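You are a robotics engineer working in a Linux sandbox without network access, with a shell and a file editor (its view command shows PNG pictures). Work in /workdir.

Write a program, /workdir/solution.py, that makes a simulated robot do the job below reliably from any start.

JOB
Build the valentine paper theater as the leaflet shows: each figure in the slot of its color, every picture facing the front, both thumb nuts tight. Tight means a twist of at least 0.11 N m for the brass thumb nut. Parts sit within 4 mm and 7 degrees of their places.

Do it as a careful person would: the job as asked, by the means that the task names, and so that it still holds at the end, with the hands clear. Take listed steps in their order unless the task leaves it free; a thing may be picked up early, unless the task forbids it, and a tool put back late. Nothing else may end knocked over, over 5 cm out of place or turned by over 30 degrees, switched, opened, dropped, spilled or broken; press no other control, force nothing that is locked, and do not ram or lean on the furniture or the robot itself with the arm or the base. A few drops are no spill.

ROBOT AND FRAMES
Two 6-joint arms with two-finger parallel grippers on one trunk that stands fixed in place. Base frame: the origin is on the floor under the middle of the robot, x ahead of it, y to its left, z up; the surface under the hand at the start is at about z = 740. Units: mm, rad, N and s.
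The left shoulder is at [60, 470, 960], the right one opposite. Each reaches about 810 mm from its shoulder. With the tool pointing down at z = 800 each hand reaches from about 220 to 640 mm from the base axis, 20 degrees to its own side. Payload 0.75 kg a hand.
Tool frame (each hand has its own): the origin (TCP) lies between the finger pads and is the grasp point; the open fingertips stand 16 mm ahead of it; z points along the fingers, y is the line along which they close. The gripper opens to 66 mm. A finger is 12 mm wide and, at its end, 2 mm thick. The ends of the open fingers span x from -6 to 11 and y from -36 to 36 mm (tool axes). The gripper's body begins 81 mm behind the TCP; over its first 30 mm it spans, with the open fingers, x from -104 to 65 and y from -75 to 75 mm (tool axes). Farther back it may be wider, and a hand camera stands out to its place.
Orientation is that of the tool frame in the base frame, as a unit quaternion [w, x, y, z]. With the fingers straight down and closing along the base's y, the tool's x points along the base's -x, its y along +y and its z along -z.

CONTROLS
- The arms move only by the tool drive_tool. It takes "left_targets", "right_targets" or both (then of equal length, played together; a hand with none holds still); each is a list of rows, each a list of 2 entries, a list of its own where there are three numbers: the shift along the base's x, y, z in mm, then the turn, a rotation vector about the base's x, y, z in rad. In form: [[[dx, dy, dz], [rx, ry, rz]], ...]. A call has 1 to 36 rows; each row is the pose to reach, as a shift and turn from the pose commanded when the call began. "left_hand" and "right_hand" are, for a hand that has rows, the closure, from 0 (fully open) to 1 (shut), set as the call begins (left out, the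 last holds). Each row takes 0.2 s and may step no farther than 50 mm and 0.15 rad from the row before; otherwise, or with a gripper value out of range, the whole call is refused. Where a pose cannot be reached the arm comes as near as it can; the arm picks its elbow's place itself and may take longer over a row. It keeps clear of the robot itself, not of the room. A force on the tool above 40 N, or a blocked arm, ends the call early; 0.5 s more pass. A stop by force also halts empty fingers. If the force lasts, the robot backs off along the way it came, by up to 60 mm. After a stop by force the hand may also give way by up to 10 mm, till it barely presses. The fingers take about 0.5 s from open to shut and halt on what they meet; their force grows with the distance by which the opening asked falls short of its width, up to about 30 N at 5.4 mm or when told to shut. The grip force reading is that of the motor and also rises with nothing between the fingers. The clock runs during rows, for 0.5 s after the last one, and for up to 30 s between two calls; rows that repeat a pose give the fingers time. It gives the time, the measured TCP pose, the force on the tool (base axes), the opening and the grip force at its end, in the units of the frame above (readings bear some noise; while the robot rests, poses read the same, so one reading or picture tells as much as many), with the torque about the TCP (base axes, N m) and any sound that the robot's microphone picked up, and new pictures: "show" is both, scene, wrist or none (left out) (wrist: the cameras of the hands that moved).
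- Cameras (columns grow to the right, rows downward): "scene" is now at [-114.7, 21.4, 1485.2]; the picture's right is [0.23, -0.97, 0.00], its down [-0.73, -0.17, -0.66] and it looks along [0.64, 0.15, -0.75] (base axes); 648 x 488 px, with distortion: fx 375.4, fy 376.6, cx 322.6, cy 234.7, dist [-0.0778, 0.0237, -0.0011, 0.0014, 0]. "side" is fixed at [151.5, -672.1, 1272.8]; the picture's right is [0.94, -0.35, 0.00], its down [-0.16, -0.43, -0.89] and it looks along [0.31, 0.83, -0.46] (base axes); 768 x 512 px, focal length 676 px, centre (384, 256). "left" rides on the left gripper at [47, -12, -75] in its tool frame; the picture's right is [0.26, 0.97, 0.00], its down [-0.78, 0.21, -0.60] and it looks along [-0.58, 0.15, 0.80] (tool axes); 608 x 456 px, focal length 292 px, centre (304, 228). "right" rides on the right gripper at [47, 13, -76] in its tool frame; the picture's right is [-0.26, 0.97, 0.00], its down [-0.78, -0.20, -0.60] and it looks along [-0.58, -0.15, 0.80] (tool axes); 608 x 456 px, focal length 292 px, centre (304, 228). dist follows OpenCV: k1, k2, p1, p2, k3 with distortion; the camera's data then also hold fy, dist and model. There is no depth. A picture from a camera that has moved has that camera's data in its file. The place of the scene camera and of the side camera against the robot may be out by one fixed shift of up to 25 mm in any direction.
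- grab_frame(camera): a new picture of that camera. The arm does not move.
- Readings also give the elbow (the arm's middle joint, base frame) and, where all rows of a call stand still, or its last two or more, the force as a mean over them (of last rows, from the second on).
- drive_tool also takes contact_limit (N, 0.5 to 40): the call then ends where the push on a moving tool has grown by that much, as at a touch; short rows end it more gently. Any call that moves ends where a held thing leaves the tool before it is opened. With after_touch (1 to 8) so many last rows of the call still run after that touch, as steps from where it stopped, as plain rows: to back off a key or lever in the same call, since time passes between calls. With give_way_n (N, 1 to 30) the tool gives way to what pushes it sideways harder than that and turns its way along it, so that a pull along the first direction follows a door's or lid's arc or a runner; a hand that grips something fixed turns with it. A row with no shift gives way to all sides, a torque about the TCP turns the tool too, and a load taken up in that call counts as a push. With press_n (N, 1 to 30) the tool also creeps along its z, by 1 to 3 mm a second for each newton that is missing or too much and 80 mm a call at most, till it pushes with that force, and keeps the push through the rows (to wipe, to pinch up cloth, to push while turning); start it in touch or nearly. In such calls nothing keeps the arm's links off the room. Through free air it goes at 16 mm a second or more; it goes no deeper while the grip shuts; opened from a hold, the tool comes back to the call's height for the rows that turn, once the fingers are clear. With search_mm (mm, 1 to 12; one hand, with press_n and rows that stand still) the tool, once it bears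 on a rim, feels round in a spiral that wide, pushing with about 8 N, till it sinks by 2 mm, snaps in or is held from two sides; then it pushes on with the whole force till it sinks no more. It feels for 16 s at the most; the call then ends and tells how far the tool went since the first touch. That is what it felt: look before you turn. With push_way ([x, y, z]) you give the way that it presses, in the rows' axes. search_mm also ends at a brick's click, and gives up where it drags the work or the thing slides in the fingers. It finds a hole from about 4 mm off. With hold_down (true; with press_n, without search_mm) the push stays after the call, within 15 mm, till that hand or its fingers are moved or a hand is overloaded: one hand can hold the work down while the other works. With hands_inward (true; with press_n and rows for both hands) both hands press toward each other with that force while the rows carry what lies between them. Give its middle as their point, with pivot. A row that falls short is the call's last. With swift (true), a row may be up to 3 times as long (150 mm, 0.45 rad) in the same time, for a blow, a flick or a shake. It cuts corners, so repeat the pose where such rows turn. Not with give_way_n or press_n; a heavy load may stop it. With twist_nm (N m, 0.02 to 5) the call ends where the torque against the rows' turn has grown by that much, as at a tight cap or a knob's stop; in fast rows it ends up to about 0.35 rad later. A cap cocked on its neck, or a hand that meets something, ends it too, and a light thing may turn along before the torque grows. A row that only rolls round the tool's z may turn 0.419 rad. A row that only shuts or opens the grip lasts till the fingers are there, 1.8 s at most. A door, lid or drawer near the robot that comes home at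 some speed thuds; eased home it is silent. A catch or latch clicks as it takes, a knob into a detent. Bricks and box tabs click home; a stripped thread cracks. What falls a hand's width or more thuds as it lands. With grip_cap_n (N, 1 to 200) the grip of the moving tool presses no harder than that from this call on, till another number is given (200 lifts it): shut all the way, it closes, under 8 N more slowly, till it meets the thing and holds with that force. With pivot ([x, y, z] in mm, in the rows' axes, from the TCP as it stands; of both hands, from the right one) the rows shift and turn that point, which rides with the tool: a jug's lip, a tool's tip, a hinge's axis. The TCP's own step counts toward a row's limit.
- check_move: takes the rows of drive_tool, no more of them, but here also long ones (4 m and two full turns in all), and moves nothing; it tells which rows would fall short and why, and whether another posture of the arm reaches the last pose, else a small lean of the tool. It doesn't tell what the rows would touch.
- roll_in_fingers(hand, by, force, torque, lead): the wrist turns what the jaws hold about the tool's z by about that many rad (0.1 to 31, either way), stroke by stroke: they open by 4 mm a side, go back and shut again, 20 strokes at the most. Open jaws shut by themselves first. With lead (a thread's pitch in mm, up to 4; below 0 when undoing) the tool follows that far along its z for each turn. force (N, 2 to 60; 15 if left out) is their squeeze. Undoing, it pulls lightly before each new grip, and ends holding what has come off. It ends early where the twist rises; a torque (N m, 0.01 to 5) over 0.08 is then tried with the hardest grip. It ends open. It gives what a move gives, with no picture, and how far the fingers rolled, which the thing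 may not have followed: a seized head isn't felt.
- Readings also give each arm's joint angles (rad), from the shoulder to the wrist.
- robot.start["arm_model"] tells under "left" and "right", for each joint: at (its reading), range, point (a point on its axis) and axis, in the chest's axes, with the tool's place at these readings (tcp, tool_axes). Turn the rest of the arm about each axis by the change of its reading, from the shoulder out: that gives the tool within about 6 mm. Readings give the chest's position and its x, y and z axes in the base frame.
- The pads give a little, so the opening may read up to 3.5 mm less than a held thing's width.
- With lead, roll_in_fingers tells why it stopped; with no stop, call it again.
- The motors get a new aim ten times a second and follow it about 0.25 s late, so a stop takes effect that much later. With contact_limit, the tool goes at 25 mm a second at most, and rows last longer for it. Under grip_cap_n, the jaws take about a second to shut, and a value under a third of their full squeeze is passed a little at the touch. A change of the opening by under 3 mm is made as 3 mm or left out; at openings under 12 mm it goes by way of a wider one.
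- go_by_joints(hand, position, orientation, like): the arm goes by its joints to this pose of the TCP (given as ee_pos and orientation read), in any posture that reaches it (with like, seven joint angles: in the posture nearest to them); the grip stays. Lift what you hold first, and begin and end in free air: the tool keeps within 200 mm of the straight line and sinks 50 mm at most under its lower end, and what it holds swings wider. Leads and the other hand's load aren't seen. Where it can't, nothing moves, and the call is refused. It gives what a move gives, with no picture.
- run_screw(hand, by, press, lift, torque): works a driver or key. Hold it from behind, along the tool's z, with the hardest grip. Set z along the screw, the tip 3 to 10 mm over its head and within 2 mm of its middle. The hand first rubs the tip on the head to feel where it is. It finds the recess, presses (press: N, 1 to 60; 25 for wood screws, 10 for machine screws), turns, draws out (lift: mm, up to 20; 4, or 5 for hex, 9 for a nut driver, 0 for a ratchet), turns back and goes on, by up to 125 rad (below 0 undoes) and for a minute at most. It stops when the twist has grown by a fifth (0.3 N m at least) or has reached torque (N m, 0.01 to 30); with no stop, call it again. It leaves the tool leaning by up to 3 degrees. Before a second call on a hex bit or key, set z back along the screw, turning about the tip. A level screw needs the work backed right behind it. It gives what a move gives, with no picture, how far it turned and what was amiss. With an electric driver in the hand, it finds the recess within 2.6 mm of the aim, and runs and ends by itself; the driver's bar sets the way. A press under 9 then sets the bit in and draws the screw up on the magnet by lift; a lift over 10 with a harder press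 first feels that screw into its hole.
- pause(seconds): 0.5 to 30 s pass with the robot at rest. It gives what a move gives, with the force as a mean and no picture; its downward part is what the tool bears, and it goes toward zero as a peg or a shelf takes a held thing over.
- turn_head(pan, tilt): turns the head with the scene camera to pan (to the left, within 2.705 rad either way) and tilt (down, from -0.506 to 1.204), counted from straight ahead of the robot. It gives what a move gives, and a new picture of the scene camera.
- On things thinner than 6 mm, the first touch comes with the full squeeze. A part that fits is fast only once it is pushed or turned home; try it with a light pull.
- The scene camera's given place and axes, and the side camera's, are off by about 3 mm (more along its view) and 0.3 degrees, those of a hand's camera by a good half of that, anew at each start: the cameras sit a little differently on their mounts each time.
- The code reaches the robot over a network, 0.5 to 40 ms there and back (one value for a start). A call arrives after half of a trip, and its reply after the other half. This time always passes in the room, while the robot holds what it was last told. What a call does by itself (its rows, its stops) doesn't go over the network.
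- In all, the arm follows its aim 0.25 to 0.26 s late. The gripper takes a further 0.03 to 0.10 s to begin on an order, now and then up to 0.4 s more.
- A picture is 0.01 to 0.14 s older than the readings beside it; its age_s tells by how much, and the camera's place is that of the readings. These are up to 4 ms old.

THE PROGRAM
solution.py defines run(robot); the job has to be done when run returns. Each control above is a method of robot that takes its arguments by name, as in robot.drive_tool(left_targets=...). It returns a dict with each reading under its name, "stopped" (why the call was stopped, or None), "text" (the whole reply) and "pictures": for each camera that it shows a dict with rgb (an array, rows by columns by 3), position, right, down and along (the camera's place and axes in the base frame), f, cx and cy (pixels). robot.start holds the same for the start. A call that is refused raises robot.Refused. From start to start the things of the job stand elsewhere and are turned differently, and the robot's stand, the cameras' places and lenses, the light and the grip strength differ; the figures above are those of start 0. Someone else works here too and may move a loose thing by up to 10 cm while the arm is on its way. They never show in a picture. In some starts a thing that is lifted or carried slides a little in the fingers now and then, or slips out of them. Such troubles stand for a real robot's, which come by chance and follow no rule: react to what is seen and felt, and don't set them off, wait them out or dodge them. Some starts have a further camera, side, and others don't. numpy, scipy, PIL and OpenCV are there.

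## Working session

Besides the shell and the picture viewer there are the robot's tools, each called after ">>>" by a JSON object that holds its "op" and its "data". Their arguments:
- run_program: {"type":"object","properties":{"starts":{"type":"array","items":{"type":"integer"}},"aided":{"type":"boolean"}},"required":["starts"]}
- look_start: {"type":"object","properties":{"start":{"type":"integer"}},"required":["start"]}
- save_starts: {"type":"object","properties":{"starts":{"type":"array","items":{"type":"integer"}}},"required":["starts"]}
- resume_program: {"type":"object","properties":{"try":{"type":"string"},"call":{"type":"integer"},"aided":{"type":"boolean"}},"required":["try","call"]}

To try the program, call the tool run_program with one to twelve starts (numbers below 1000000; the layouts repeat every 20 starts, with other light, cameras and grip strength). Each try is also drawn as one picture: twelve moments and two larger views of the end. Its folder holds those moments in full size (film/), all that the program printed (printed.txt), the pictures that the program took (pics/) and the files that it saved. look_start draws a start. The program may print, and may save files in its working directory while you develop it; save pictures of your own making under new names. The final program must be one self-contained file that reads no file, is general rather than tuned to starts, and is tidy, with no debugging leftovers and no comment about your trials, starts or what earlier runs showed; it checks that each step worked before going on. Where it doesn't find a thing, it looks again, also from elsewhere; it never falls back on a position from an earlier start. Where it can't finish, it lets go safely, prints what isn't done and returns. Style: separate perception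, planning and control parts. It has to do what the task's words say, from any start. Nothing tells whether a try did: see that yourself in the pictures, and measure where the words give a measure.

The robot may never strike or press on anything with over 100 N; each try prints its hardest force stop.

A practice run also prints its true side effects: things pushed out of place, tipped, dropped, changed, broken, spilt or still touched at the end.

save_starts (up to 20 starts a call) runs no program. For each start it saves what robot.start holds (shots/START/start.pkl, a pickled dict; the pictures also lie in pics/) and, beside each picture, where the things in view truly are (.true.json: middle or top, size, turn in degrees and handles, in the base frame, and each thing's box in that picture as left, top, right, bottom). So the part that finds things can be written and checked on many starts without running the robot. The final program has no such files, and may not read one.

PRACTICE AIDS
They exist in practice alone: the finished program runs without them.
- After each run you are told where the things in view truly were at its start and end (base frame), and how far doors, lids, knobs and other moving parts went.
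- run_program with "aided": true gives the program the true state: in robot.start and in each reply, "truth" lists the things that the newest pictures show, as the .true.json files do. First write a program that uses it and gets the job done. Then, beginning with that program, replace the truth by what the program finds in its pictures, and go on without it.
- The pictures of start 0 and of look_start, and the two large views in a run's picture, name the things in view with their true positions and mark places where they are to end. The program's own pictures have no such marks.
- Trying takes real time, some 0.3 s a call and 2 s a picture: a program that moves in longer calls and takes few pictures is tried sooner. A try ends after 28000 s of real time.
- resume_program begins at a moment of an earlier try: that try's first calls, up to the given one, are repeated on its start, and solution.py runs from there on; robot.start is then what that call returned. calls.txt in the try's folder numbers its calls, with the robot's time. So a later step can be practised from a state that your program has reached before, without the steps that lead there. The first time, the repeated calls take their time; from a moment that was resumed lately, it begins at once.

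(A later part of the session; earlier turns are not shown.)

```bash
cd /workdir; ls; ls src dev runs; wc -l src/*.py dev/*.py
```

```text
__pycache__
dev
pics
runs
shots
solution.py
src
start0
tmp
dev:
build.sh
e2.py
e3.py
e4.py
e5.py
e6.py
e7.py
e8.py
e9.py
kin.py
rec.py
sheet.py
vis.py
vis2.py
xp.py

runs:
002_start3
003_start18
004_start18
005_start18
005_start38
006_start4
007_start0
007_start10
007_start2
007_start6
008_start8
009_start4
010_start18
011_start18

src:
a_math.py
b_shape.py
c_kit.py
d_vision.py
e_belief.py
f_arm.py
g_world.py
h_plan.py
i_hand.py
   91 src/a_math.py
   80 src/b_shape.py
  159 src/c_kit.py
  210 src/d_vision.py
  118 src/e_belief.py
  126 src/f_arm.py
   85 src/g_world.py
  150 src/h_plan.py
  141 src/i_hand.py
   17 dev/e2.py
   34 dev/e3.py
   21 dev/e4.py
   30 dev/e5.py
   19 dev/e6.py
   14 dev/e7.py
   38 dev/e8.py
   46 dev/e9.py
   27 dev/kin.py
   52 dev/rec.py
   14 dev/sheet.py
   35 dev/vis.py
   12 dev/vis2.py
   33 dev/xp.py
 1552 total
```

```bash
cd /workdir; cat src/a_math.py src/b_shape.py src/c_kit.py
```

```text
import numpy as np
import cv2
from scipy.spatial import cKDTree
from scipy.spatial.transform import Rotation


# ============================================================================
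# Poses: 4 x 4 matrices, lengths in mm
# ============================================================================

EX, EY, EZ = np.eye(3)
DEG = np.pi / 180


def crossing(vector):
    x, y, z = vector
    return np.array([[0.0, -z, y], [z, 0.0, -x], [-y, x, 0.0]])


def turn(vector):
    angle = np.sqrt(np.dot(vector, vector)) + 1e-15
    across = crossing(vector) / angle
    return np.eye(3) + np.sin(angle) * across + (1 - np.cos(angle)) * across @ across


def turn_vector(matrix):
    return Rotation.from_matrix(matrix[:3, :3]).as_rotvec()


def pose(position=(0, 0, 0), rotation=None):
    result = np.eye(4)
    result[:3, 3] = position
    if rotation is not None:
        result[:3, :3] = rotation
    return result


def inverse(frame):
    return pose(-frame[:3, :3].T @ frame[:3, 3], frame[:3, :3].T)


def apply(frame, points):
    return np.asarray(points, float) @ frame[:3, :3].T + frame[:3, 3]


def step(six):
    """The pose for a shift (first three) and a rotation vector (last three)."""
    return pose(six[:3], turn(six[3:]))


def as_six(frame):
    return np.r_[frame[:3, 3], turn_vector(frame)]


def adjoint(frame):
    """Takes a small step given in `frame` to the same motion given outside it."""
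    rotation = frame[:3, :3]
    return np.block([[rotation, crossing(frame[:3, 3]) @ rotation], [np.zeros((3, 3)), rotation]])


def shifted(frame, shift):
    return pose(shift) @ frame


def turned(frame, vector, about=None):
    about = frame[:3, 3] if about is None else np.asarray(about, float)
    return pose(about, turn(vector)) @ pose(-about) @ frame


def between(start, end, part):
    return pose(start[:3, 3] + part * (end[:3, 3] - start[:3, 3]),
                turn(part * turn_vector(end @ inverse(start))) @ start[:3, :3])


def apart(one, other):
    """The distance and the angle between two poses."""
    return np.linalg.norm(one[:3, 3] - other[:3, 3]), np.linalg.norm(turn_vector(inverse(one) @ other))


def unit(vector):
    return np.asarray(vector, float) / (np.linalg.norm(vector, axis=-1, keepdims=True) + 1e-12)


def heading(frame):
    return np.arctan2(frame[1, 0], frame[0, 0])


def wrapped(angle, period=2 * np.pi):
    return (angle + period / 2) % period - period / 2


# ============================================================================
# Shapes: flat coloured faces with sample points along their outlines
# ============================================================================

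class Shape:
    SPACING = 1.5

    def __init__(self):
        self.faces = []
        self.samples = []
        self.boxes = []

    def face(self, corners, colour, layer=0, edges=True):
        """Add a face, its corners counter-clockwise from outside. Higher layers are painted on top."""
        corners = np.asarray(corners, float)
        following = np.roll(corners, -1, 0)
        normal = unit(np.cross(corners, following).sum(0))
        for k, (a, b) in enumerate(zip(corners, following)):
            length = np.linalg.norm(b - a)
            if length < 0.5 or not (edges[k] if isinstance(edges, list) else edges):
                continue
            count = max(1, int(length / self.SPACING))
            points = a + (np.arange(count)[:, None] + 0.5) / count * (b - a)
            rest = np.r_[np.cross(normal, (b - a) / length), (b - a) / length, len(self.faces)]
            self.samples.append(np.c_[points, np.tile(rest, (count, 1))])
        self.faces.append((corners, normal, np.array(colour, float), layer))
        return self

    def prism(self, outline, axis, low, high, sides, low_colour=None, high_colour=None, smooth=False, solid=True):
        """Add an outline, given in the two axes that follow `axis`, drawn out from low to high."""
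        outline = counter_clockwise(outline)
        lower, upper = lift(outline, axis, low), lift(outline, axis, high)
        self.face(upper, sides if high_colour is None else high_colour)
        self.face(lower[::-1], sides if low_colour is None else low_colour)
        for k in range(len(outline)):
            n = (k + 1) % len(outline)
            self.face([lower[k], lower[n], upper[n], upper[k]], sides, edges=[True, not smooth] * 2)
        if solid:
            self.boxes.append((lower.min(0), upper.max(0)))
        return self

    def box(self, centre, size, low, high, sides, top=None):
        return self.prism(rectangle(centre, size), 2, low, high, sides, None, top)

    def paint(self, outline, level, colour, layer=1, axis=2, facing=1):
        return self.face(lift(counter_clockwise(outline)[::facing], axis, level), colour, layer)

    def finish(self):
        self.samples = np.concatenate(self.samples + [np.zeros((0, 10))])
        self.corners = np.concatenate([face[0] for face in self.faces])
        self.starts = np.cumsum([0] + [len(face[0]) for face in self.faces])
        self.normals = np.array([face[1] for face in self.faces])
        self.colours = np.array([face[2] for face in self.faces])
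        self.boxes = np.array(self.boxes, float).reshape(-1, 2, 3)
        return self


def counter_clockwise(outline):
    outline = np.asarray(outline, float)
    following = np.roll(outline, -1, 0)
    return outline if (outline[:, 0] * following[:, 1] - outline[:, 1] * following[:, 0]).sum() > 0 else outline[::-1]


def lift(outline, axis, level):
    return np.roll(np.c_[outline, np.full(len(outline), float(level))], axis + 1, 1)


def rectangle(centre, size):
    return np.array(centre, float) + np.array([[-1, -1], [1, -1], [1, 1], [-1, 1]]) * np.array(size) / 2


def circle(centre, diameter, count=20):
    angles = np.arange(count) * 2 * np.pi / count
    return np.array(centre, float) + diameter / 2 * np.c_[np.cos(angles), np.sin(angles)]


def mirrored(half):
    return list(half) + [(-y, z) for y, z in half[::-1] if y != 0]


# ============================================================================
# The kit: what its parts look like, where the board holds them and where the
# leaflet puts them. The world frame is the board's: x away from the robot,
# y to its left, z the height over the floor.
# ============================================================================

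TABLE_TOP, BOARD_TOP, STAGE_TOP = 740.0, 748.0, 764.0
BOARD_SIZE, STAGE_SIZE, ROOF_SIZE = (320, 720), (116, 172), (52, 172)
STAGE_HOME = (41, 0, STAGE_TOP)
CARD, TAB = 3.0, 10.0
FLAT_WIDTH, FLAT_HEIGHT = 139.0, 118.0
WALL_MIDDLE, WALL_APART, WALL_HEIGHT, WALL_TAB = 4.0, 71.0, 120.0, 12.0
STUD_APART, STUD_HEIGHT = 73.5, 17.0
ROOF_PLATE, ROOF_HEIGHT = 8.0, 20.0
NUT_WIDTH, NUT_HEIGHT = 25.0, 12.0

WHITE, DARK, BRASS = (200, 190, 183), (62, 45, 28), (190, 140, 45)
WOOD, WOOD_SIDE, MAT, TABLE = (195, 158, 110), (165, 128, 88), (110, 125, 160), (170, 135, 100)
CARD_BACK, CARD_BORDER = (140, 110, 85), (215, 210, 215)

FOOT = [(-11, 15), (-11, 10), (-8, 10), (-8, 0), (8, 0), (8, 10), (11, 10), (11, 15)]
HEART = [(0, 50), (6, 58.5), (12, 61.5), (18, 61), (24.5, 57), (27, 49), (26, 42), (20, 33), (11.5, 24), (14, 15),
         (15, 14), (15, 10), (12, 10), (12, 0)]

# name: (stand, stand's length, outline, colour of the face, coloured areas)
CUT_OUTS = {
    "mail box": ((-105, -235), 28, FOOT + mirrored([(2.5, 15), (2.5, 38.5), (9, 38.5), (9, 54), (6, 58)]), CARD_BORDER,
                 [(mirrored([(8.2, 39.3), (8.2, 53.5), (5.5, 57)]), (125, 140, 120)),
                  (mirrored([(1.6, 16), (1.6, 39)]), (160, 110, 95)),
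                  (mirrored([(7.5, 12), (6.5, 14.5), (2.5, 16)]), (95, 135, 80))]),
    "lamb": ((-105, 235), 28,
             FOOT + [(5.5, 15), (5.5, 29), (8.8, 29.5), (8.8, 48), (6, 50), (9.5, 54), (8.5, 57), (9.5, 61), (6, 65),
                     (2, 64), (-3, 67), (-7, 65), (-11, 62), (-9, 57), (-9.5, 54), (-6, 50), (-8.8, 48), (-8.8, 29.5),
                     (-5.5, 29), (-5.5, 15)], CARD_BORDER,
             [(mirrored([(8, 30.5), (7, 41), (8.3, 46), (4.5, 49.3)]), (95, 130, 160)),
              (mirrored([(4.3, 19.5), (4.3, 30)]), (170, 135, 120)),
              (mirrored([(3, 49.8), (8.3, 54), (6, 59)]), (180, 150, 135))]),
    "bear": ((-70, -310), 28,
             FOOT + [(5, 15), (4.5, 28), (9, 29), (9, 38), (12.5, 45), (9, 55), (7, 59), (11, 64), (8, 72), (-1, 73),
                     (-4, 76.5), (-9, 74), (-9, 68), (-11, 64), (-7.5, 59), (-9.5, 55), (-13.5, 45), (-10, 38),
                     (-10, 29), (-6.5, 28), (-6.5, 15)], CARD_BORDER,
             [([(7.5, 30), (7.5, 39), (11.3, 45), (7.5, 55), (-8, 55), (-12, 45), (-8.5, 39), (-8.5, 30)], (205, 125, 150)),
              (rectangle((-1, 24), (8, 7)), (190, 95, 110)),
              ([(7, 66), (7, 71), (-2, 72), (-5, 75), (-8.5, 73), (-7.5, 66)], (190, 80, 110))]),
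    "puppy": ((-70, 310), 28,
              FOOT + [(7.5, 16), (7.5, 28), (11.5, 35), (12, 52), (9, 60), (7, 62), (9, 70), (5, 78), (0, 79.5), (-7, 77),
                      (-10.5, 70), (-9.5, 61), (-13.5, 54), (-12, 46), (-13.5, 40), (-11, 32), (-8, 28), (-8.5, 16)],
              CARD_BORDER,
              [([(6.5, 29.5), (10.5, 36), (10.7, 52), (8, 59.5), (-8, 60), (-12.3, 53), (-9, 45), (-8.5, 30)], (135, 130, 135)),
               (rectangle((-0.5, 21), (13, 16)), (70, 62, 72)),
               ([(6, 62), (7.5, 70), (4, 77), (-6, 76.5), (-9.3, 69), (-8, 62)], (125, 105, 100))]),
    "heart": ((-70, 155), 36, mirrored(HEART), (175, 150, 95),
              [(mirrored([(0, 48.5), (7, 56), (14, 58.5), (21, 56), (24, 49), (23.5, 44), (18, 36), (0, 16)]), (160, 50, 70))]),
    "bush": ((-70, -155), 42,
             [(-15, 10), (-15, 0), (15, 0), (15, 10), (27.5, 10), (29, 16), (26, 22), (20, 25.5), (16, 25.5), (13, 31),
              (6, 33), (-1, 31), (-7, 32), (-14, 29), (-17.5, 24), (-23, 23), (-29, 17), (-27.5, 10)], (90, 135, 85), []),
}

# name: (place on the stage, colour round the slot)
FIGURE_SLOTS = {"mail box": ((-20, 43), (85, 145, 80)), "lamb": ((28, -2), (90, 130, 190)),
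                "bear": ((4, 20), (210, 110, 150)), "puppy": ((4, -20), (110, 98, 98))}
BUSH_SLOT = (-48, -30)

# name: (stand, groove in the walls, colour, half width and height of the arch)
FLATS = {"blue flat": ((130, -272), 36, (120, 160, 205), None), "green flat": ((30, 272), 12, (105, 140, 95), (46, 87)),
         "pink flat": ((30, -272), -12, (215, 145, 180), (52, 96)), "red flat": ((130, 272), -36, (160, 55, 65), (58, 104))}
WALL_STAND = (75, 148)
BATTEN = (-100, 37)


def table_shape():
    shape = Shape().face(lift(rectangle((100, 0), (700, 1500)), 2, TABLE_TOP), TABLE, edges=False)
    shape.boxes.append(((-250, -750, 700), (450, 750, TABLE_TOP)))
    return shape.finish()


def board_shape():
    shape = Shape().box((0, 0), BOARD_SIZE, TABLE_TOP, BOARD_TOP, WOOD_SIDE, WOOD)
    shape.paint(rectangle((0, 0), np.subtract(BOARD_SIZE, 2)), BOARD_TOP, MAT)
    stands = [(stand, (19, length), 761.7, (3.6, length - 11.4)) for stand, length, *_ in CUT_OUTS.values()]
    stands += [(stand, (19, 150.6), 764.7, (3.8, 139.6)) for stand, *_ in FLATS.values()]
    for side in (1, -1):
        stands.append((np.multiply(WALL_STAND, (1, side)), (72, 22), 762.8, (60.6, 6.5)))
        shape.box(np.multiply(BATTEN, (1, side)), (40, 8), BOARD_TOP, BOARD_TOP + 8, WOOD_SIDE, WOOD)
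    for centre, size, top, slot in stands:
        shape.box(centre, size, BOARD_TOP, top, WOOD_SIDE, WOOD).paint(rectangle(centre, slot), top, DARK)
    return shape.finish()


def stage_shape():
    """Its origin is the middle of its top."""
    shape = Shape().box((0, 0), STAGE_SIZE, BOARD_TOP - STAGE_TOP, 0, (150, 110, 70), (200, 165, 115))
    shape.paint(rectangle((0, -8), (STAGE_SIZE[1], 16)), -STAGE_SIZE[0] / 2, (200, 85, 115), axis=0, facing=-1)
    for centre, colour in FIGURE_SLOTS.values():
        shape.paint(rectangle(centre, (13, 26)), 0, colour).paint(rectangle(centre, (3.4, 16.5)), 0, DARK, 2)
    for side in (1, -1):
        shape.paint(rectangle((WALL_MIDDLE, side * WALL_APART), (60.5, 6.4)), 0, DARK)
    return shape.paint(rectangle(BUSH_SLOT, (3.4, 30.6)), 0, DARK).finish()


def cut_out_shape(outline, colour, areas):
    """Its origin is the middle of its tab's end; the picture faces -x."""
    shape = Shape().prism(outline, 0, -CARD / 2, CARD / 2, WHITE, colour, CARD_BACK, smooth=True)
    for area, area_colour in areas:
        shape.paint(area, -CARD / 2, area_colour, axis=0, facing=-1)
    return shape.finish()


def flat_shape(colour, arch):
    """Its origin is the middle of its lower edge; the picture faces -x."""
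    half = [(0, FLAT_HEIGHT), (FLAT_WIDTH / 2, FLAT_HEIGHT), (FLAT_WIDTH / 2, 0)]
    if arch:
        width, height = arch
        half += [(width, 0)] + [(width * np.cos(a), 55 + (height - 55) * np.sin(a)) for a in np.arange(6) * 15 * DEG]
        half += [(0, height)]
    return Shape().prism(mirrored(half), 0, -CARD / 2, CARD / 2, np.multiply(colour, 1.05), colour, CARD_BACK, True).finish()


def wall_shape():
    """Its origin is the middle of its lower face, the tab hangs below; the grooves face -y."""
    outline = [(48, 6), (-48, 6), (-48, -6)]
    for x in (-36, -12, 12, 36):
        outline += [(x - 1.8, -6), (x - 1.8, -1), (x + 1.8, -1), (x + 1.8, -6)]
    shape = Shape().prism(outline + [(48, -6)], 2, 0, WALL_HEIGHT, WHITE)
    for k, (corners, normal, _, layer) in enumerate(shape.faces):
        if corners[:, 1].max() == -1:
            shape.faces[k] = (corners, normal, np.array([100.0, 92.0, 88.0]), layer)
    shape.box((0, 0), (60, 6), -WALL_TAB, 0, WHITE)
    stud = circle((0, STUD_APART - WALL_APART), 5, 10)
    return shape.prism(stud, 2, WALL_HEIGHT, WALL_HEIGHT + STUD_HEIGHT, BRASS, smooth=True).finish()


def roof_shape():
    """Its origin is the middle of its lower face."""
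    shape = Shape().box((0, 0), ROOF_SIZE, 0, ROOF_PLATE, WHITE)
    shape.box((0, 0), (16, 44), ROOF_PLATE, ROOF_HEIGHT, (185, 150, 70), (190, 155, 80))
    for side in (1, -1):
        shape.paint(circle((0, side * STUD_APART), 8, 12), ROOF_PLATE, (90, 85, 85))
    return shape.paint(rectangle((0, 0), (3.5, 24.6)), ROOF_HEIGHT, DARK).finish()


def nut_shape():
    """Its origin is the middle of its lower face."""
    shape = Shape().prism(circle((0, 0), NUT_WIDTH, 20), 2, 0, NUT_HEIGHT, (150, 110, 40), None, BRASS, smooth=True)
    return shape.paint(circle((0, 0), 6, 10), NUT_HEIGHT, (60, 45, 25)).finish()


def finger_shape(side):
    """The end of one finger with the jaws shut, in the tool frame."""
    tip = np.array([(-1.53, 0, 16.73), (8.63, 0, 16.73), (8.28, 2.17, 16.73), (-3.01, 2.17, 16.73)])
    base = np.array([(-15.23, 3.71, -22), (-0.3, 3.71, -22), (16.18, 18.67, -22), (-15.23, 18.67, -22)])
    tip, base = ((corners * (1, side, 1))[::side] for corners in (tip, base))
    shape = Shape().face(tip, (30, 30, 30))
    for k in range(4):
        n = (k + 1) % 4
        shape.face([base[k], base[n], tip[n], tip[k]], (30, 30, 30), edges=[False, True, True, True])
    return shape.finish()
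```

```bash
cd /workdir; cat src/d_vision.py src/e_belief.py src/f_arm.py
```

```text
# ============================================================================
# Perception: drawing the model into a camera and fitting it to the edges seen
# ============================================================================

OPPONENT = np.array([[0.25, 0.25, 0.25], [0.7, 0.0, -0.7], [-0.45, 0.9, -0.45]], np.float32)


def given_pose(picture):
    axes = np.array([picture["right"], picture["down"], picture["along"]], float).T
    return pose(picture["position"], turn(turn_vector(axes)))


class View:
    """A picture without lens distortion, and the pose believed for its camera."""

    def __init__(self, picture, camera):
        self.camera, self.pose = camera, camera.pose
        self.f, self.centre = float(picture["f"]), np.array([picture["cx"], picture["cy"]], float) - 0.5
        rgb = np.ascontiguousarray(picture["rgb"])
        if picture.get("dist") is not None:
            lens = np.array([[self.f, 0, self.centre[0]], [0, picture.get("fy", self.f), self.centre[1]], [0, 0, 1]])
            plain = lens.copy()
            plain[1, 1] = self.f
            rgb = cv2.undistort(rgb, lens, np.array(picture["dist"], float), None, plain)
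        self.rgb = rgb
        self.height, self.width = rgb.shape[:2]
        self.channels = cv2.GaussianBlur(rgb.astype(np.float32) @ OPPONENT.T, (0, 0), 0.6)
        self.robot = self.robot_mask()

    def robot_mask(self):
        """The large, nearly black areas: fingers and arms."""
        smooth = cv2.blur(self.rgb, (3, 3)).astype(np.float32)
        bright = smooth.max(2)
        limit = 0.4 * np.percentile(bright, 90)
        dark = (bright < limit) & (smooth[..., 0] - smooth[..., 2] < 0.2 * limit)
        dark = cv2.morphologyEx(dark.astype(np.uint8), cv2.MORPH_OPEN, np.ones((7, 7), np.uint8))
        return cv2.dilate(dark, np.ones((7, 7), np.uint8)) > 0

    def pixels(self, in_camera):
        return self.f * in_camera[..., :2] / np.maximum(in_camera[..., 2:], 1e-3) + self.centre

    def project(self, points):
        return self.pixels(apply(inverse(self.pose), points))

    def on_level(self, pixels, height):
        rays = np.c_[(np.atleast_2d(pixels) - self.centre) / self.f, np.ones(len(np.atleast_2d(pixels)))]
        rays = rays @ self.pose[:3, :3].T
        return self.pose[:3, 3] + rays * ((height - self.pose[2, 3]) / rays[:, 2:])

    def inside(self, pixels, margin=2):
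        return ((pixels >= margin) & (pixels < np.array([self.width, self.height]) - 1 - margin)).all(-1)


def look_up(image, pixels):
    index = np.rint(pixels).astype(int)
    return image[np.clip(index[..., 1], 0, image.shape[0] - 1), np.clip(index[..., 0], 0, image.shape[1] - 1)]


def interpolate(image, pixels):
    pixels = pixels.astype(np.float32)
    return cv2.remap(image, pixels[..., 0], pixels[..., 1], cv2.INTER_CUBIC, borderMode=cv2.BORDER_REPLICATE)


def clip_near(corners, near=8.0):
    kept = []
    for a, b in zip(corners, np.roll(corners, -1, 0)):
        if a[2] >= near:
            kept.append(a)
        if (a[2] >= near) != (b[2] >= near):
            kept.append(a + (b - a) * (near - a[2]) / (b[2] - a[2]))
    return np.array(kept)


class Drawing:
    """The bodies as a camera would see them: at each pixel the number of a face, and its colour."""

    def __init__(self, view, bodies):
        size = np.array([view.width, view.height])
        self.nearness = np.zeros((view.height, view.width), np.float32)
        self.face = np.zeros((view.height, view.width), np.int32)
        self.first = {}
        colours = [np.array([[130.0, 118.0, 110.0]])]
        to_camera = inverse(view.pose)
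        for body in bodies:
            shape, frame = body.shape, to_camera @ body.pose
            self.first[body] = first = sum(len(c) for c in colours)
            upward = shape.normals @ body.pose[2, :3]
            colours.append(shape.colours * (0.68 + 0.32 * upward[:, None]))
            corners, normals = apply(frame, shape.corners), shape.normals @ frame[:3, :3].T
            distance = (normals * corners[shape.starts[:-1]]).sum(1)
            for k in np.flatnonzero(distance < -1e-3):
                own = corners[shape.starts[k]:shape.starts[k + 1]]
                if own[:, 2].min() < 8:
                    own = clip_near(own)
                    if len(own) < 3:
                        continue
                outline = view.pixels(own)
                low = np.clip(np.floor(outline.min(0)), 0, size).astype(int)
                high = np.clip(np.ceil(outline.max(0)) + 1, 0, size).astype(int)
                if (high <= low).any():
                    continue
                mask = np.zeros((high - low)[::-1], np.uint8)
                cv2.fillPoly(mask, [np.rint((outline - low) * 16).astype(np.int32)], 1, shift=4)
                plane = normals[k] / distance[k]
                across, down = ((np.arange(low[i], high[i], dtype=np.float32) - view.centre[i]) / view.f for i in (0, 1))
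                near = np.minimum(plane[0] * across + (plane[1] * down + plane[2])[:, None], 1 / own[:, 2].min())
                near *= 1 + 0.002 * shape.faces[k][3]
                window = np.s_[low[1]:high[1], low[0]:high[0]]
                front = (mask > 0) & (near > self.nearness[window])
                self.nearness[window][front] = near[front]
                self.face[window][front] = first + k
        self.colours = np.concatenate(colours)

    def covered_by(self, body):
        return (self.face >= self.first[body]) & (self.face < self.first[body] + len(body.shape.faces))


class Edges:
    """The visible outline points of some bodies, each with the image edges found near it."""

    CANDIDATES = 4

    def __init__(self, view, drawing, bodies, spacing=3.0):
        self.view = view
        found = [self.visible(drawing, body, spacing) for body in bodies]
        self.body = np.concatenate([np.full(len(f[0]), k) for k, f in enumerate(found)])
        self.index, self.point, self.pixel, self.normal, self.contrast = (np.concatenate(part) for part in zip(*found))
        self.offset, self.strength = np.zeros((2, len(self.pixel), self.CANDIDATES))

    def visible(self, drawing, body, spacing):
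        view, samples = self.view, body.shape.samples
        frame = inverse(view.pose) @ body.pose
        points = apply(frame, samples[:, :3])
        pixel = view.pixels(points)
        index = np.flatnonzero((points[:, 2] > 15) & view.inside(pixel, 4))
        samples, points, pixel = samples[index], points[index], pixel[index]
        inward, tangent = (view.pixels(points + 0.1 * samples[:, k:k + 3] @ frame[:3, :3].T) - pixel for k in (3, 6))
        normal = unit(np.c_[-tangent[:, 1], tangent[:, 0]])
        normal *= -np.sign((normal * inward).sum(1, keepdims=True))
        inner, outer = pixel - 1.3 * normal, pixel + 1.6 * normal
        own, other = look_up(drawing.face, inner), look_up(drawing.face, outer)
        contrast = (drawing.colours[other] - drawing.colours[own]) @ OPPONENT.T
        keep = ((own == drawing.first[body] + samples[:, 9]) & (np.linalg.norm(contrast, axis=1) > 14)
                & (look_up(drawing.nearness, outer) * points[:, 2] < 1.06) & ~look_up(view.robot, pixel))
        keep = np.flatnonzero(keep)
        cells = np.floor(pixel[keep] / spacing).astype(int) @ [1, 4096]
        keep = keep[np.unique(cells, return_index=True)[1]]
        return index[keep], apply(body.pose, samples[keep, :3]), pixel[keep], normal[keep], contrast[keep]

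    def search(self, reach):
        """Along each normal, the strongest colour steps that go the way the model expects."""
        along = np.arange(-np.ceil(reach) - 2, reach + 2.6, 0.5)
        line = self.pixel[:, None] + along[None, :, None] * self.normal[:, None]
        sideways = np.c_[-self.normal[:, 1], self.normal[:, 0]][:, None]
        profile = sum(interpolate(self.view.channels, line + s * sideways) for s in (-1, 0, 1)) / 3
        slope = (profile[:, 2:] - profile[:, :-2])
        size = np.linalg.norm(self.contrast, axis=1)[:, None]
        response = np.einsum("nsc,nc->ns", slope, self.contrast) / size
        match = np.clip(response / (np.linalg.norm(slope, axis=2) + 1e-6), 0, 1)
        usable = self.view.inside(line[:, 1:-1]) & ~look_up(self.view.robot, line[:, 1:-1])
        before, here, after = response[:, :-2], response[:, 1:-1], response[:, 2:]
        peak = (here > before) & (here >= after) & (here > 2.0) & usable[:, 1:-1]
        strength = np.where(peak, np.clip(here / (0.17 * size + 2), 0, 1) ** 2 * match[:, 1:-1] ** 3, 0)
        offset = along[2:-2] + 0.25 * (before - after) / np.minimum(before - 2 * here + after, -1e-6)
        best = np.argsort(-strength, 1)[:, :self.CANDIDATES]
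        self.strength = np.take_along_axis(strength, best, 1)
        self.offset = np.where(self.strength > 0, np.take_along_axis(offset, best, 1), 0)

    def slopes(self):
        """For each point, the pixels that it moves along its normal for each unit of a small motion in the world."""
        points = apply(inverse(self.view.pose), self.point)
        depth = points[:, 2:]
        gradient = np.c_[self.normal, -(self.normal * points[:, :2]).sum(1, keepdims=True) / depth] * self.view.f / depth
        gradient = gradient @ self.view.pose[:3, :3].T
        return np.c_[gradient, np.cross(self.point, gradient)]

    def best_guess(self, slopes, reach, count=3000):
        """Of many random values of the unknowns, the one that brings the most points onto image edges."""
        rng = np.random.default_rng(0)
        some = rng.permutation(len(slopes))[:300]
        _, size, ways = np.linalg.svd(slopes[some], full_matrices=False)
        ways = ways[size > 0.5 * np.sqrt(len(some))]
        effect = (slopes[some] @ ways.T).astype(np.float32)
        offset, strength = self.offset[some].astype(np.float32), self.strength[some].astype(np.float32)
        values = np.zeros(len(ways))
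        for shrink in (1.1, 0.4, 0.15):
            width = max(1.5, reach * shrink / 6)
            trials = (values + shrink * rng.normal(size=(count, len(ways))) * (np.arange(count) > 0)[:, None]).astype(np.float32)
            moved = trials @ effect.T
            score = np.zeros_like(moved)
            for k in range(self.CANDIDATES):
                np.maximum(score, strength[:, k] / (1 + ((offset[:, k] - moved) / width) ** 2), out=score)
            values = trials[np.argmax(score.sum(1) - 0.3 * (trials ** 2).sum(1))]
        return values @ ways, width

    def solve(self, slopes, centre, reach, guess):
        """The likeliest unknowns (each a priori normal about `centre`), their information and each point's agreement."""
        values, width = self.best_guess(slopes, reach) if guess else (np.zeros(len(centre)), max(reach / 3, 0.8))
        for width in np.r_[np.geomspace(width, 0.7, 6), 0.7, 0.7]:
            miss = self.offset - (slopes @ values)[:, None]
            share = self.strength * np.exp(-0.5 * (miss / width) ** 2)
            share /= share.sum(1, keepdims=True) + 0.08
            weight = share / (1.4 * width) ** 2
            information = slopes.T @ (slopes * weight.sum(1, keepdims=True)) + np.eye(len(values))
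            values = values + np.linalg.solve(information, slopes.T @ (weight * miss).sum(1) + centre - values)
        return values, information, share.sum(1)


# ============================================================================
# Perception: one Kalman filter over the poses of all things and the arms' errors
# ============================================================================

class Belief:
    MODEL_ERROR = np.array([0.12, 0.12, 0.12, 0.0015, 0.0015, 0.0015])

    def __init__(self):
        self.members = []
        self.covariance = np.zeros((0, 0))

    def join(self, member, spread):
        size = len(self.covariance)
        self.members.append(member)
        self.covariance = np.pad(self.covariance, (0, len(spread)))
        self.covariance[size:, size:] = np.diag(np.square(spread))
        return slice(size, size + len(spread))

    def transform(self, place, rows):
        """Replace the errors at `place` by these combinations of all errors."""
        self.covariance[place] = rows @ self.covariance
        self.covariance[:, place] = self.covariance @ rows.T

    def snapshot(self):
        return self.covariance.copy(), [member.state.copy() for member in self.members]

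    def restore(self, snapshot):
        self.covariance = snapshot[0].copy()
        for member, state in zip(self.members, snapshot[1]):
            member.state = state.copy()

    def fit(self, view, bodies, drawn):
        """Correct the belief by the outlines of `bodies` in a picture that shows `drawn`.

        Returns for each body the number of its outline points in view and the part of them that agree.
        """
        variance, axes = np.linalg.eigh(self.covariance)
        root = axes[:, variance > 1e-12] * np.sqrt(variance[variance > 1e-12])
        count = root.shape[1]
        applied, reach, rounds = np.zeros(count), None, 0
        while reach is None or reach > 3 or rounds < 2:
            view.pose = view.camera.pose
            edges = Edges(view, Drawing(view, drawn), bodies)
            if len(edges.pixel) < 8:
                return {body: (0, 0.0) for body in bodies}
            moves, camera = edges.slopes(), view.camera.motions()
            slopes = np.zeros((len(moves), count + 6 * len(bodies)))
            for k, body in enumerate(bodies):
                own = edges.body == k
                slopes[own, :count] = moves[own] @ ((body.motions() - camera) @ root)
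                slopes[own, count + 6 * k:count + 6 * k + 6] = moves[own] @ adjoint(body.pose) * self.MODEL_ERROR
            if reach is None:
                reach = np.clip(3 * np.percentile(np.linalg.norm(slopes, axis=1), 90), 3, 70)
            else:
                reach = max(3, reach / 3.5)
            edges.search(reach)
            values, information, agreement = edges.solve(slopes, np.r_[-applied, np.zeros(6 * len(bodies))], reach,
                                                         guess=rounds == 0 and reach > 4)
            change = root @ values[:count]
            for member in self.members:
                member.correct(change[member.place])
            applied += values[:count]
            rounds += 1
        view.pose = view.camera.pose
        self.covariance = root @ np.linalg.inv(information)[:count, :count] @ root.T
        self.last = edges, agreement, applied
        return {body: (int((edges.body == k).sum()), float(agreement[edges.body == k].sum() / max(1, (edges.body == k).sum())))
                for k, body in enumerate(bodies)}


def six_spreads(shift, degrees):
    return np.r_[np.broadcast_to(shift, 3), np.broadcast_to(degrees, 3) * DEG]


class Body:
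    """A rigid thing whose pose is kept relative to what carries it."""

    def __init__(self, belief, name, shape, local, parent=None, shift=0.0, degrees=0.0):
        self.belief, self.name, self.shape, self.parent = belief, name, shape, parent
        self.state = np.array(local, float)
        self.place = belief.join(self, six_spreads(shift, degrees))

    @property
    def pose(self):
        return self.state if self.parent is None else self.parent.pose @ self.state

    def motions(self):
        """Its motion in the world for each unit of each error in the belief."""
        result = np.zeros((6, len(self.belief.covariance))) if self.parent is None else self.parent.motions()
        result[:, self.place] += adjoint(self.pose)
        return result

    def correct(self, change):
        self.state = self.state @ step(change)

    def put(self, parent, local, shift, degrees):
        """Forget where it was and believe it to be at this place."""
        self.parent, self.state = parent, np.array(local, float)
        self.belief.transform(self.place, np.zeros((6, len(self.belief.covariance))))
        self.loosen(shift, degrees)

    def hand_to(self, parent):
        """From now on it moves with `parent`."""
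        here, own = self.pose, self.motions()
        self.belief.transform(self.place, adjoint(inverse(here)) @ (own if parent is None else own - parent.motions()))
        self.parent, self.state = parent, here if parent is None else inverse(parent.pose) @ here

    def loosen(self, shift, degrees, frame=None):
        """It may have moved by about this much along and about the axes of `frame`, or its own."""
        root = (np.eye(6) if frame is None else adjoint(inverse(self.pose) @ frame)) * six_spreads(shift, degrees)
        self.belief.covariance[self.place, self.place] += root @ root.T

    def spread(self, other=None):
        """How well its pose is known, against another body or the world."""
        rows = adjoint(inverse(self.pose)) @ (self.motions() - (0 if other is None else other.motions()))
        return np.sqrt(np.abs(np.diag(rows @ self.belief.covariance @ rows.T)))


# ============================================================================
# Perception: where an arm truly is, from its motors' readings
# ============================================================================

SIDES = {"left": 1.0, "right": -1.0}
SHOULDER, UPPER_ARM, FOREARM, HAND = np.array([60.0, 470.0, 960.0]), np.array([59.55, 0.0, 300.0]), 300.0, 199.7
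JOINT_LOW, JOINT_HIGH = np.array([[-3.05, -1.81, 0.035, -3.05, -1.83, -3.05], [3.05, 1.22, 3.10, 3.05, 2.19, 3.05]])
WRIST_TO_TOOL = turn(EY * np.pi / 2)
DOWN = np.diag([-1.0, 1.0, -1.0])


def chain(side, joints):
    """The tool's pose in the base frame, with each joint's axis and a point on it."""
    shoulder = SHOULDER * (1, side, 1)
    waist = turn(EZ * -side * joints[0])
    upper = waist @ turn(EY * joints[1])
    elbow = shoulder + upper @ UPPER_ARM
    fore = upper @ turn(EY * (joints[2] - np.pi / 2))
    wrist = elbow + fore[:, 0] * FOREARM
    rolled = fore @ turn(EX * -side * joints[3])
    hand = rolled @ turn(EY * joints[4]) @ turn(EX * -side * joints[5])
    axes = np.array([-side * EZ, waist[:, 1], waist[:, 1], -side * fore[:, 0], rolled[:, 1], -side * hand[:, 0]])
    return pose(wrist + hand[:, 0] * HAND, hand @ WRIST_TO_TOOL), axes, np.array([shoulder, shoulder, elbow, wrist, wrist, wrist])


def joints_for(side, tool):
    """The joint angles for a tool pose in the base frame; out of reach, those of the stretched arm."""
    wrist = tool[:3, 3] - tool[:3, 2] * HAND - SHOULDER * (1, side, 1)
    upper, bend = np.linalg.norm(UPPER_ARM), np.arctan2(UPPER_ARM[0], UPPER_ARM[2])
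    span = min(np.linalg.norm(wrist), upper + FOREARM - 1e-6)
    bearing = np.arctan2(wrist[1], wrist[0])
    shoulder = (np.arctan2(np.hypot(*wrist[:2]), wrist[2]) - bend
                - np.arccos((upper ** 2 + span ** 2 - FOREARM ** 2) / (2 * upper * span)))
    elbow = np.pi + bend - np.arccos((upper ** 2 + FOREARM ** 2 - span ** 2) / (2 * upper * FOREARM))
    rest = (turn(EZ * bearing) @ turn(EY * (shoulder + elbow - np.pi / 2))).T @ tool[:3, :3] @ WRIST_TO_TOOL.T
    return np.array([-side * bearing, shoulder, elbow, -side * np.arctan2(rest[1, 0], -rest[2, 0]),
                     np.arccos(np.clip(rest[0, 0], -1, 1)), -side * np.arctan2(rest[0, 1], rest[0, 2])])


def weight_on(side, joints):
    """Roughly the torque of the arm's weight about each joint, in N m."""
    tool, axes, points = chain(side, joints)
    shoulder, _, elbow, wrist = points[:4]
    masses = [(1, 0.8, shoulder + 0.75 * (elbow - shoulder)), (2, 0.75, (elbow + wrist) / 2),
              (5, 0.8, apply(tool, (-10, 0, 70 - HAND)))]
    return sum(mass * 9.81e-3 * (np.cross(centre - points, -EZ) * axes).sum(1) * (np.arange(6) <= link)
               for link, mass, centre in masses)


def read_pose(reply, name):
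    w, x, y, z = reply[name + "_orientation"]
    return pose(reply[name + "_ee_pos"], Rotation.from_quat([x, y, z, w]).as_matrix())


class Arm:
    """Each joint is off its reading by an offset, a sag under weight, some play and a rest that changes as it moves."""

    SHIFT, OFFSET, SAG, PLAY, REST = slice(0, 3), slice(3, 9), slice(9, 15), slice(15, 21), slice(21, 27)
    REST_SPREAD = np.array([1.5, 1.5, 1.5, 3, 3, 3]) * 1e-3

    def __init__(self, belief, trunk, name, start):
        self.belief, self.trunk, self.name, self.side = belief, trunk, name, SIDES[name]
        self.state = np.zeros(27)
        self.place = belief.join(self, np.r_[3, 3, 3, np.array([20, 15, 15, 45, 30, 45, 0, 2, 3, 20, 20, 0, 2, 2, 2, 3, 3, 3]) * 1e-3,
                                             self.REST_SPREAD])
        self.joints, self.sense = np.delete(start[name + "_joint angles"], 2), np.zeros(6)
        self.read(start)
        self.given_mount = inverse(self.reading) @ given_pose(start["pictures"][name])
        self.camera = Body(belief, name + " camera", None, self.given_mount, self, 1.5, 0.2)

    def read(self, reply):
        self.opening, self.force = reply[self.name + "_gripper_width"], np.array(reply[self.name + "_force"])
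        self.note(read_pose(reply, self.name), np.delete(reply[self.name + "_joint angles"], 2))

    def note(self, reading, joints):
        """Take in a new reading of the tool's pose; the joints' own readings are coarser."""
        finer = joints_for(self.side, reading)
        joints = np.where(np.abs(finer - joints) < 0.02, finer, joints)
        moved = joints - self.joints
        self.sense = np.clip(self.sense + moved / 0.004, -1, 1)
        kept = np.exp(-np.abs(moved).max() / 0.5)
        rest = np.arange(self.place.start, self.place.stop)[self.REST]
        self.state[self.REST] *= kept
        self.belief.covariance[rest] *= kept
        self.belief.covariance[:, rest] *= kept
        self.belief.covariance[rest, rest] += (1 - kept ** 2) * self.REST_SPREAD ** 2
        self.reading, self.joints, self.weight = reading, joints, weight_on(self.side, joints)
        self.posed = None

    def errors(self, weight, sense):
        return self.state[self.OFFSET] + self.state[self.SAG] * weight + self.state[self.PLAY] * sense + self.state[self.REST]

    @property
    def base(self):
        return self.trunk.pose @ pose(self.state[self.SHIFT])

    def true_chain(self):
        key = self.state.tobytes()
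        if self.posed is None or self.posed[0] != key:
            self.posed = key, chain(self.side, self.joints + self.errors(self.weight, self.sense))
        return self.posed[1]

    @property
    def pose(self):
        return self.base @ self.true_chain()[0]

    def motions(self):
        _, axes, points = self.true_chain()
        turns = np.c_[np.cross(points, axes), axes].T
        result = self.trunk.motions()
        result[:, self.place] += adjoint(self.base) @ np.c_[np.eye(6, 3), turns, turns * self.weight, turns * self.sense, turns]
        return result

    def correct(self, change):
        self.state = self.state + change

    def joints_to_reach(self, tool, sense=None):
        """The readings at which the tool truly has this pose in the world."""
        true = joints_for(self.side, inverse(self.base) @ tool)
        weight = weight_on(self.side, true - self.errors(self.weight, 0))
        return true - self.errors(weight, self.sense if sense is None else sense)

    def pose_at(self, joints):
        return self.base @ chain(self.side, joints + self.errors(weight_on(self.side, joints), self.sense))[0]
```

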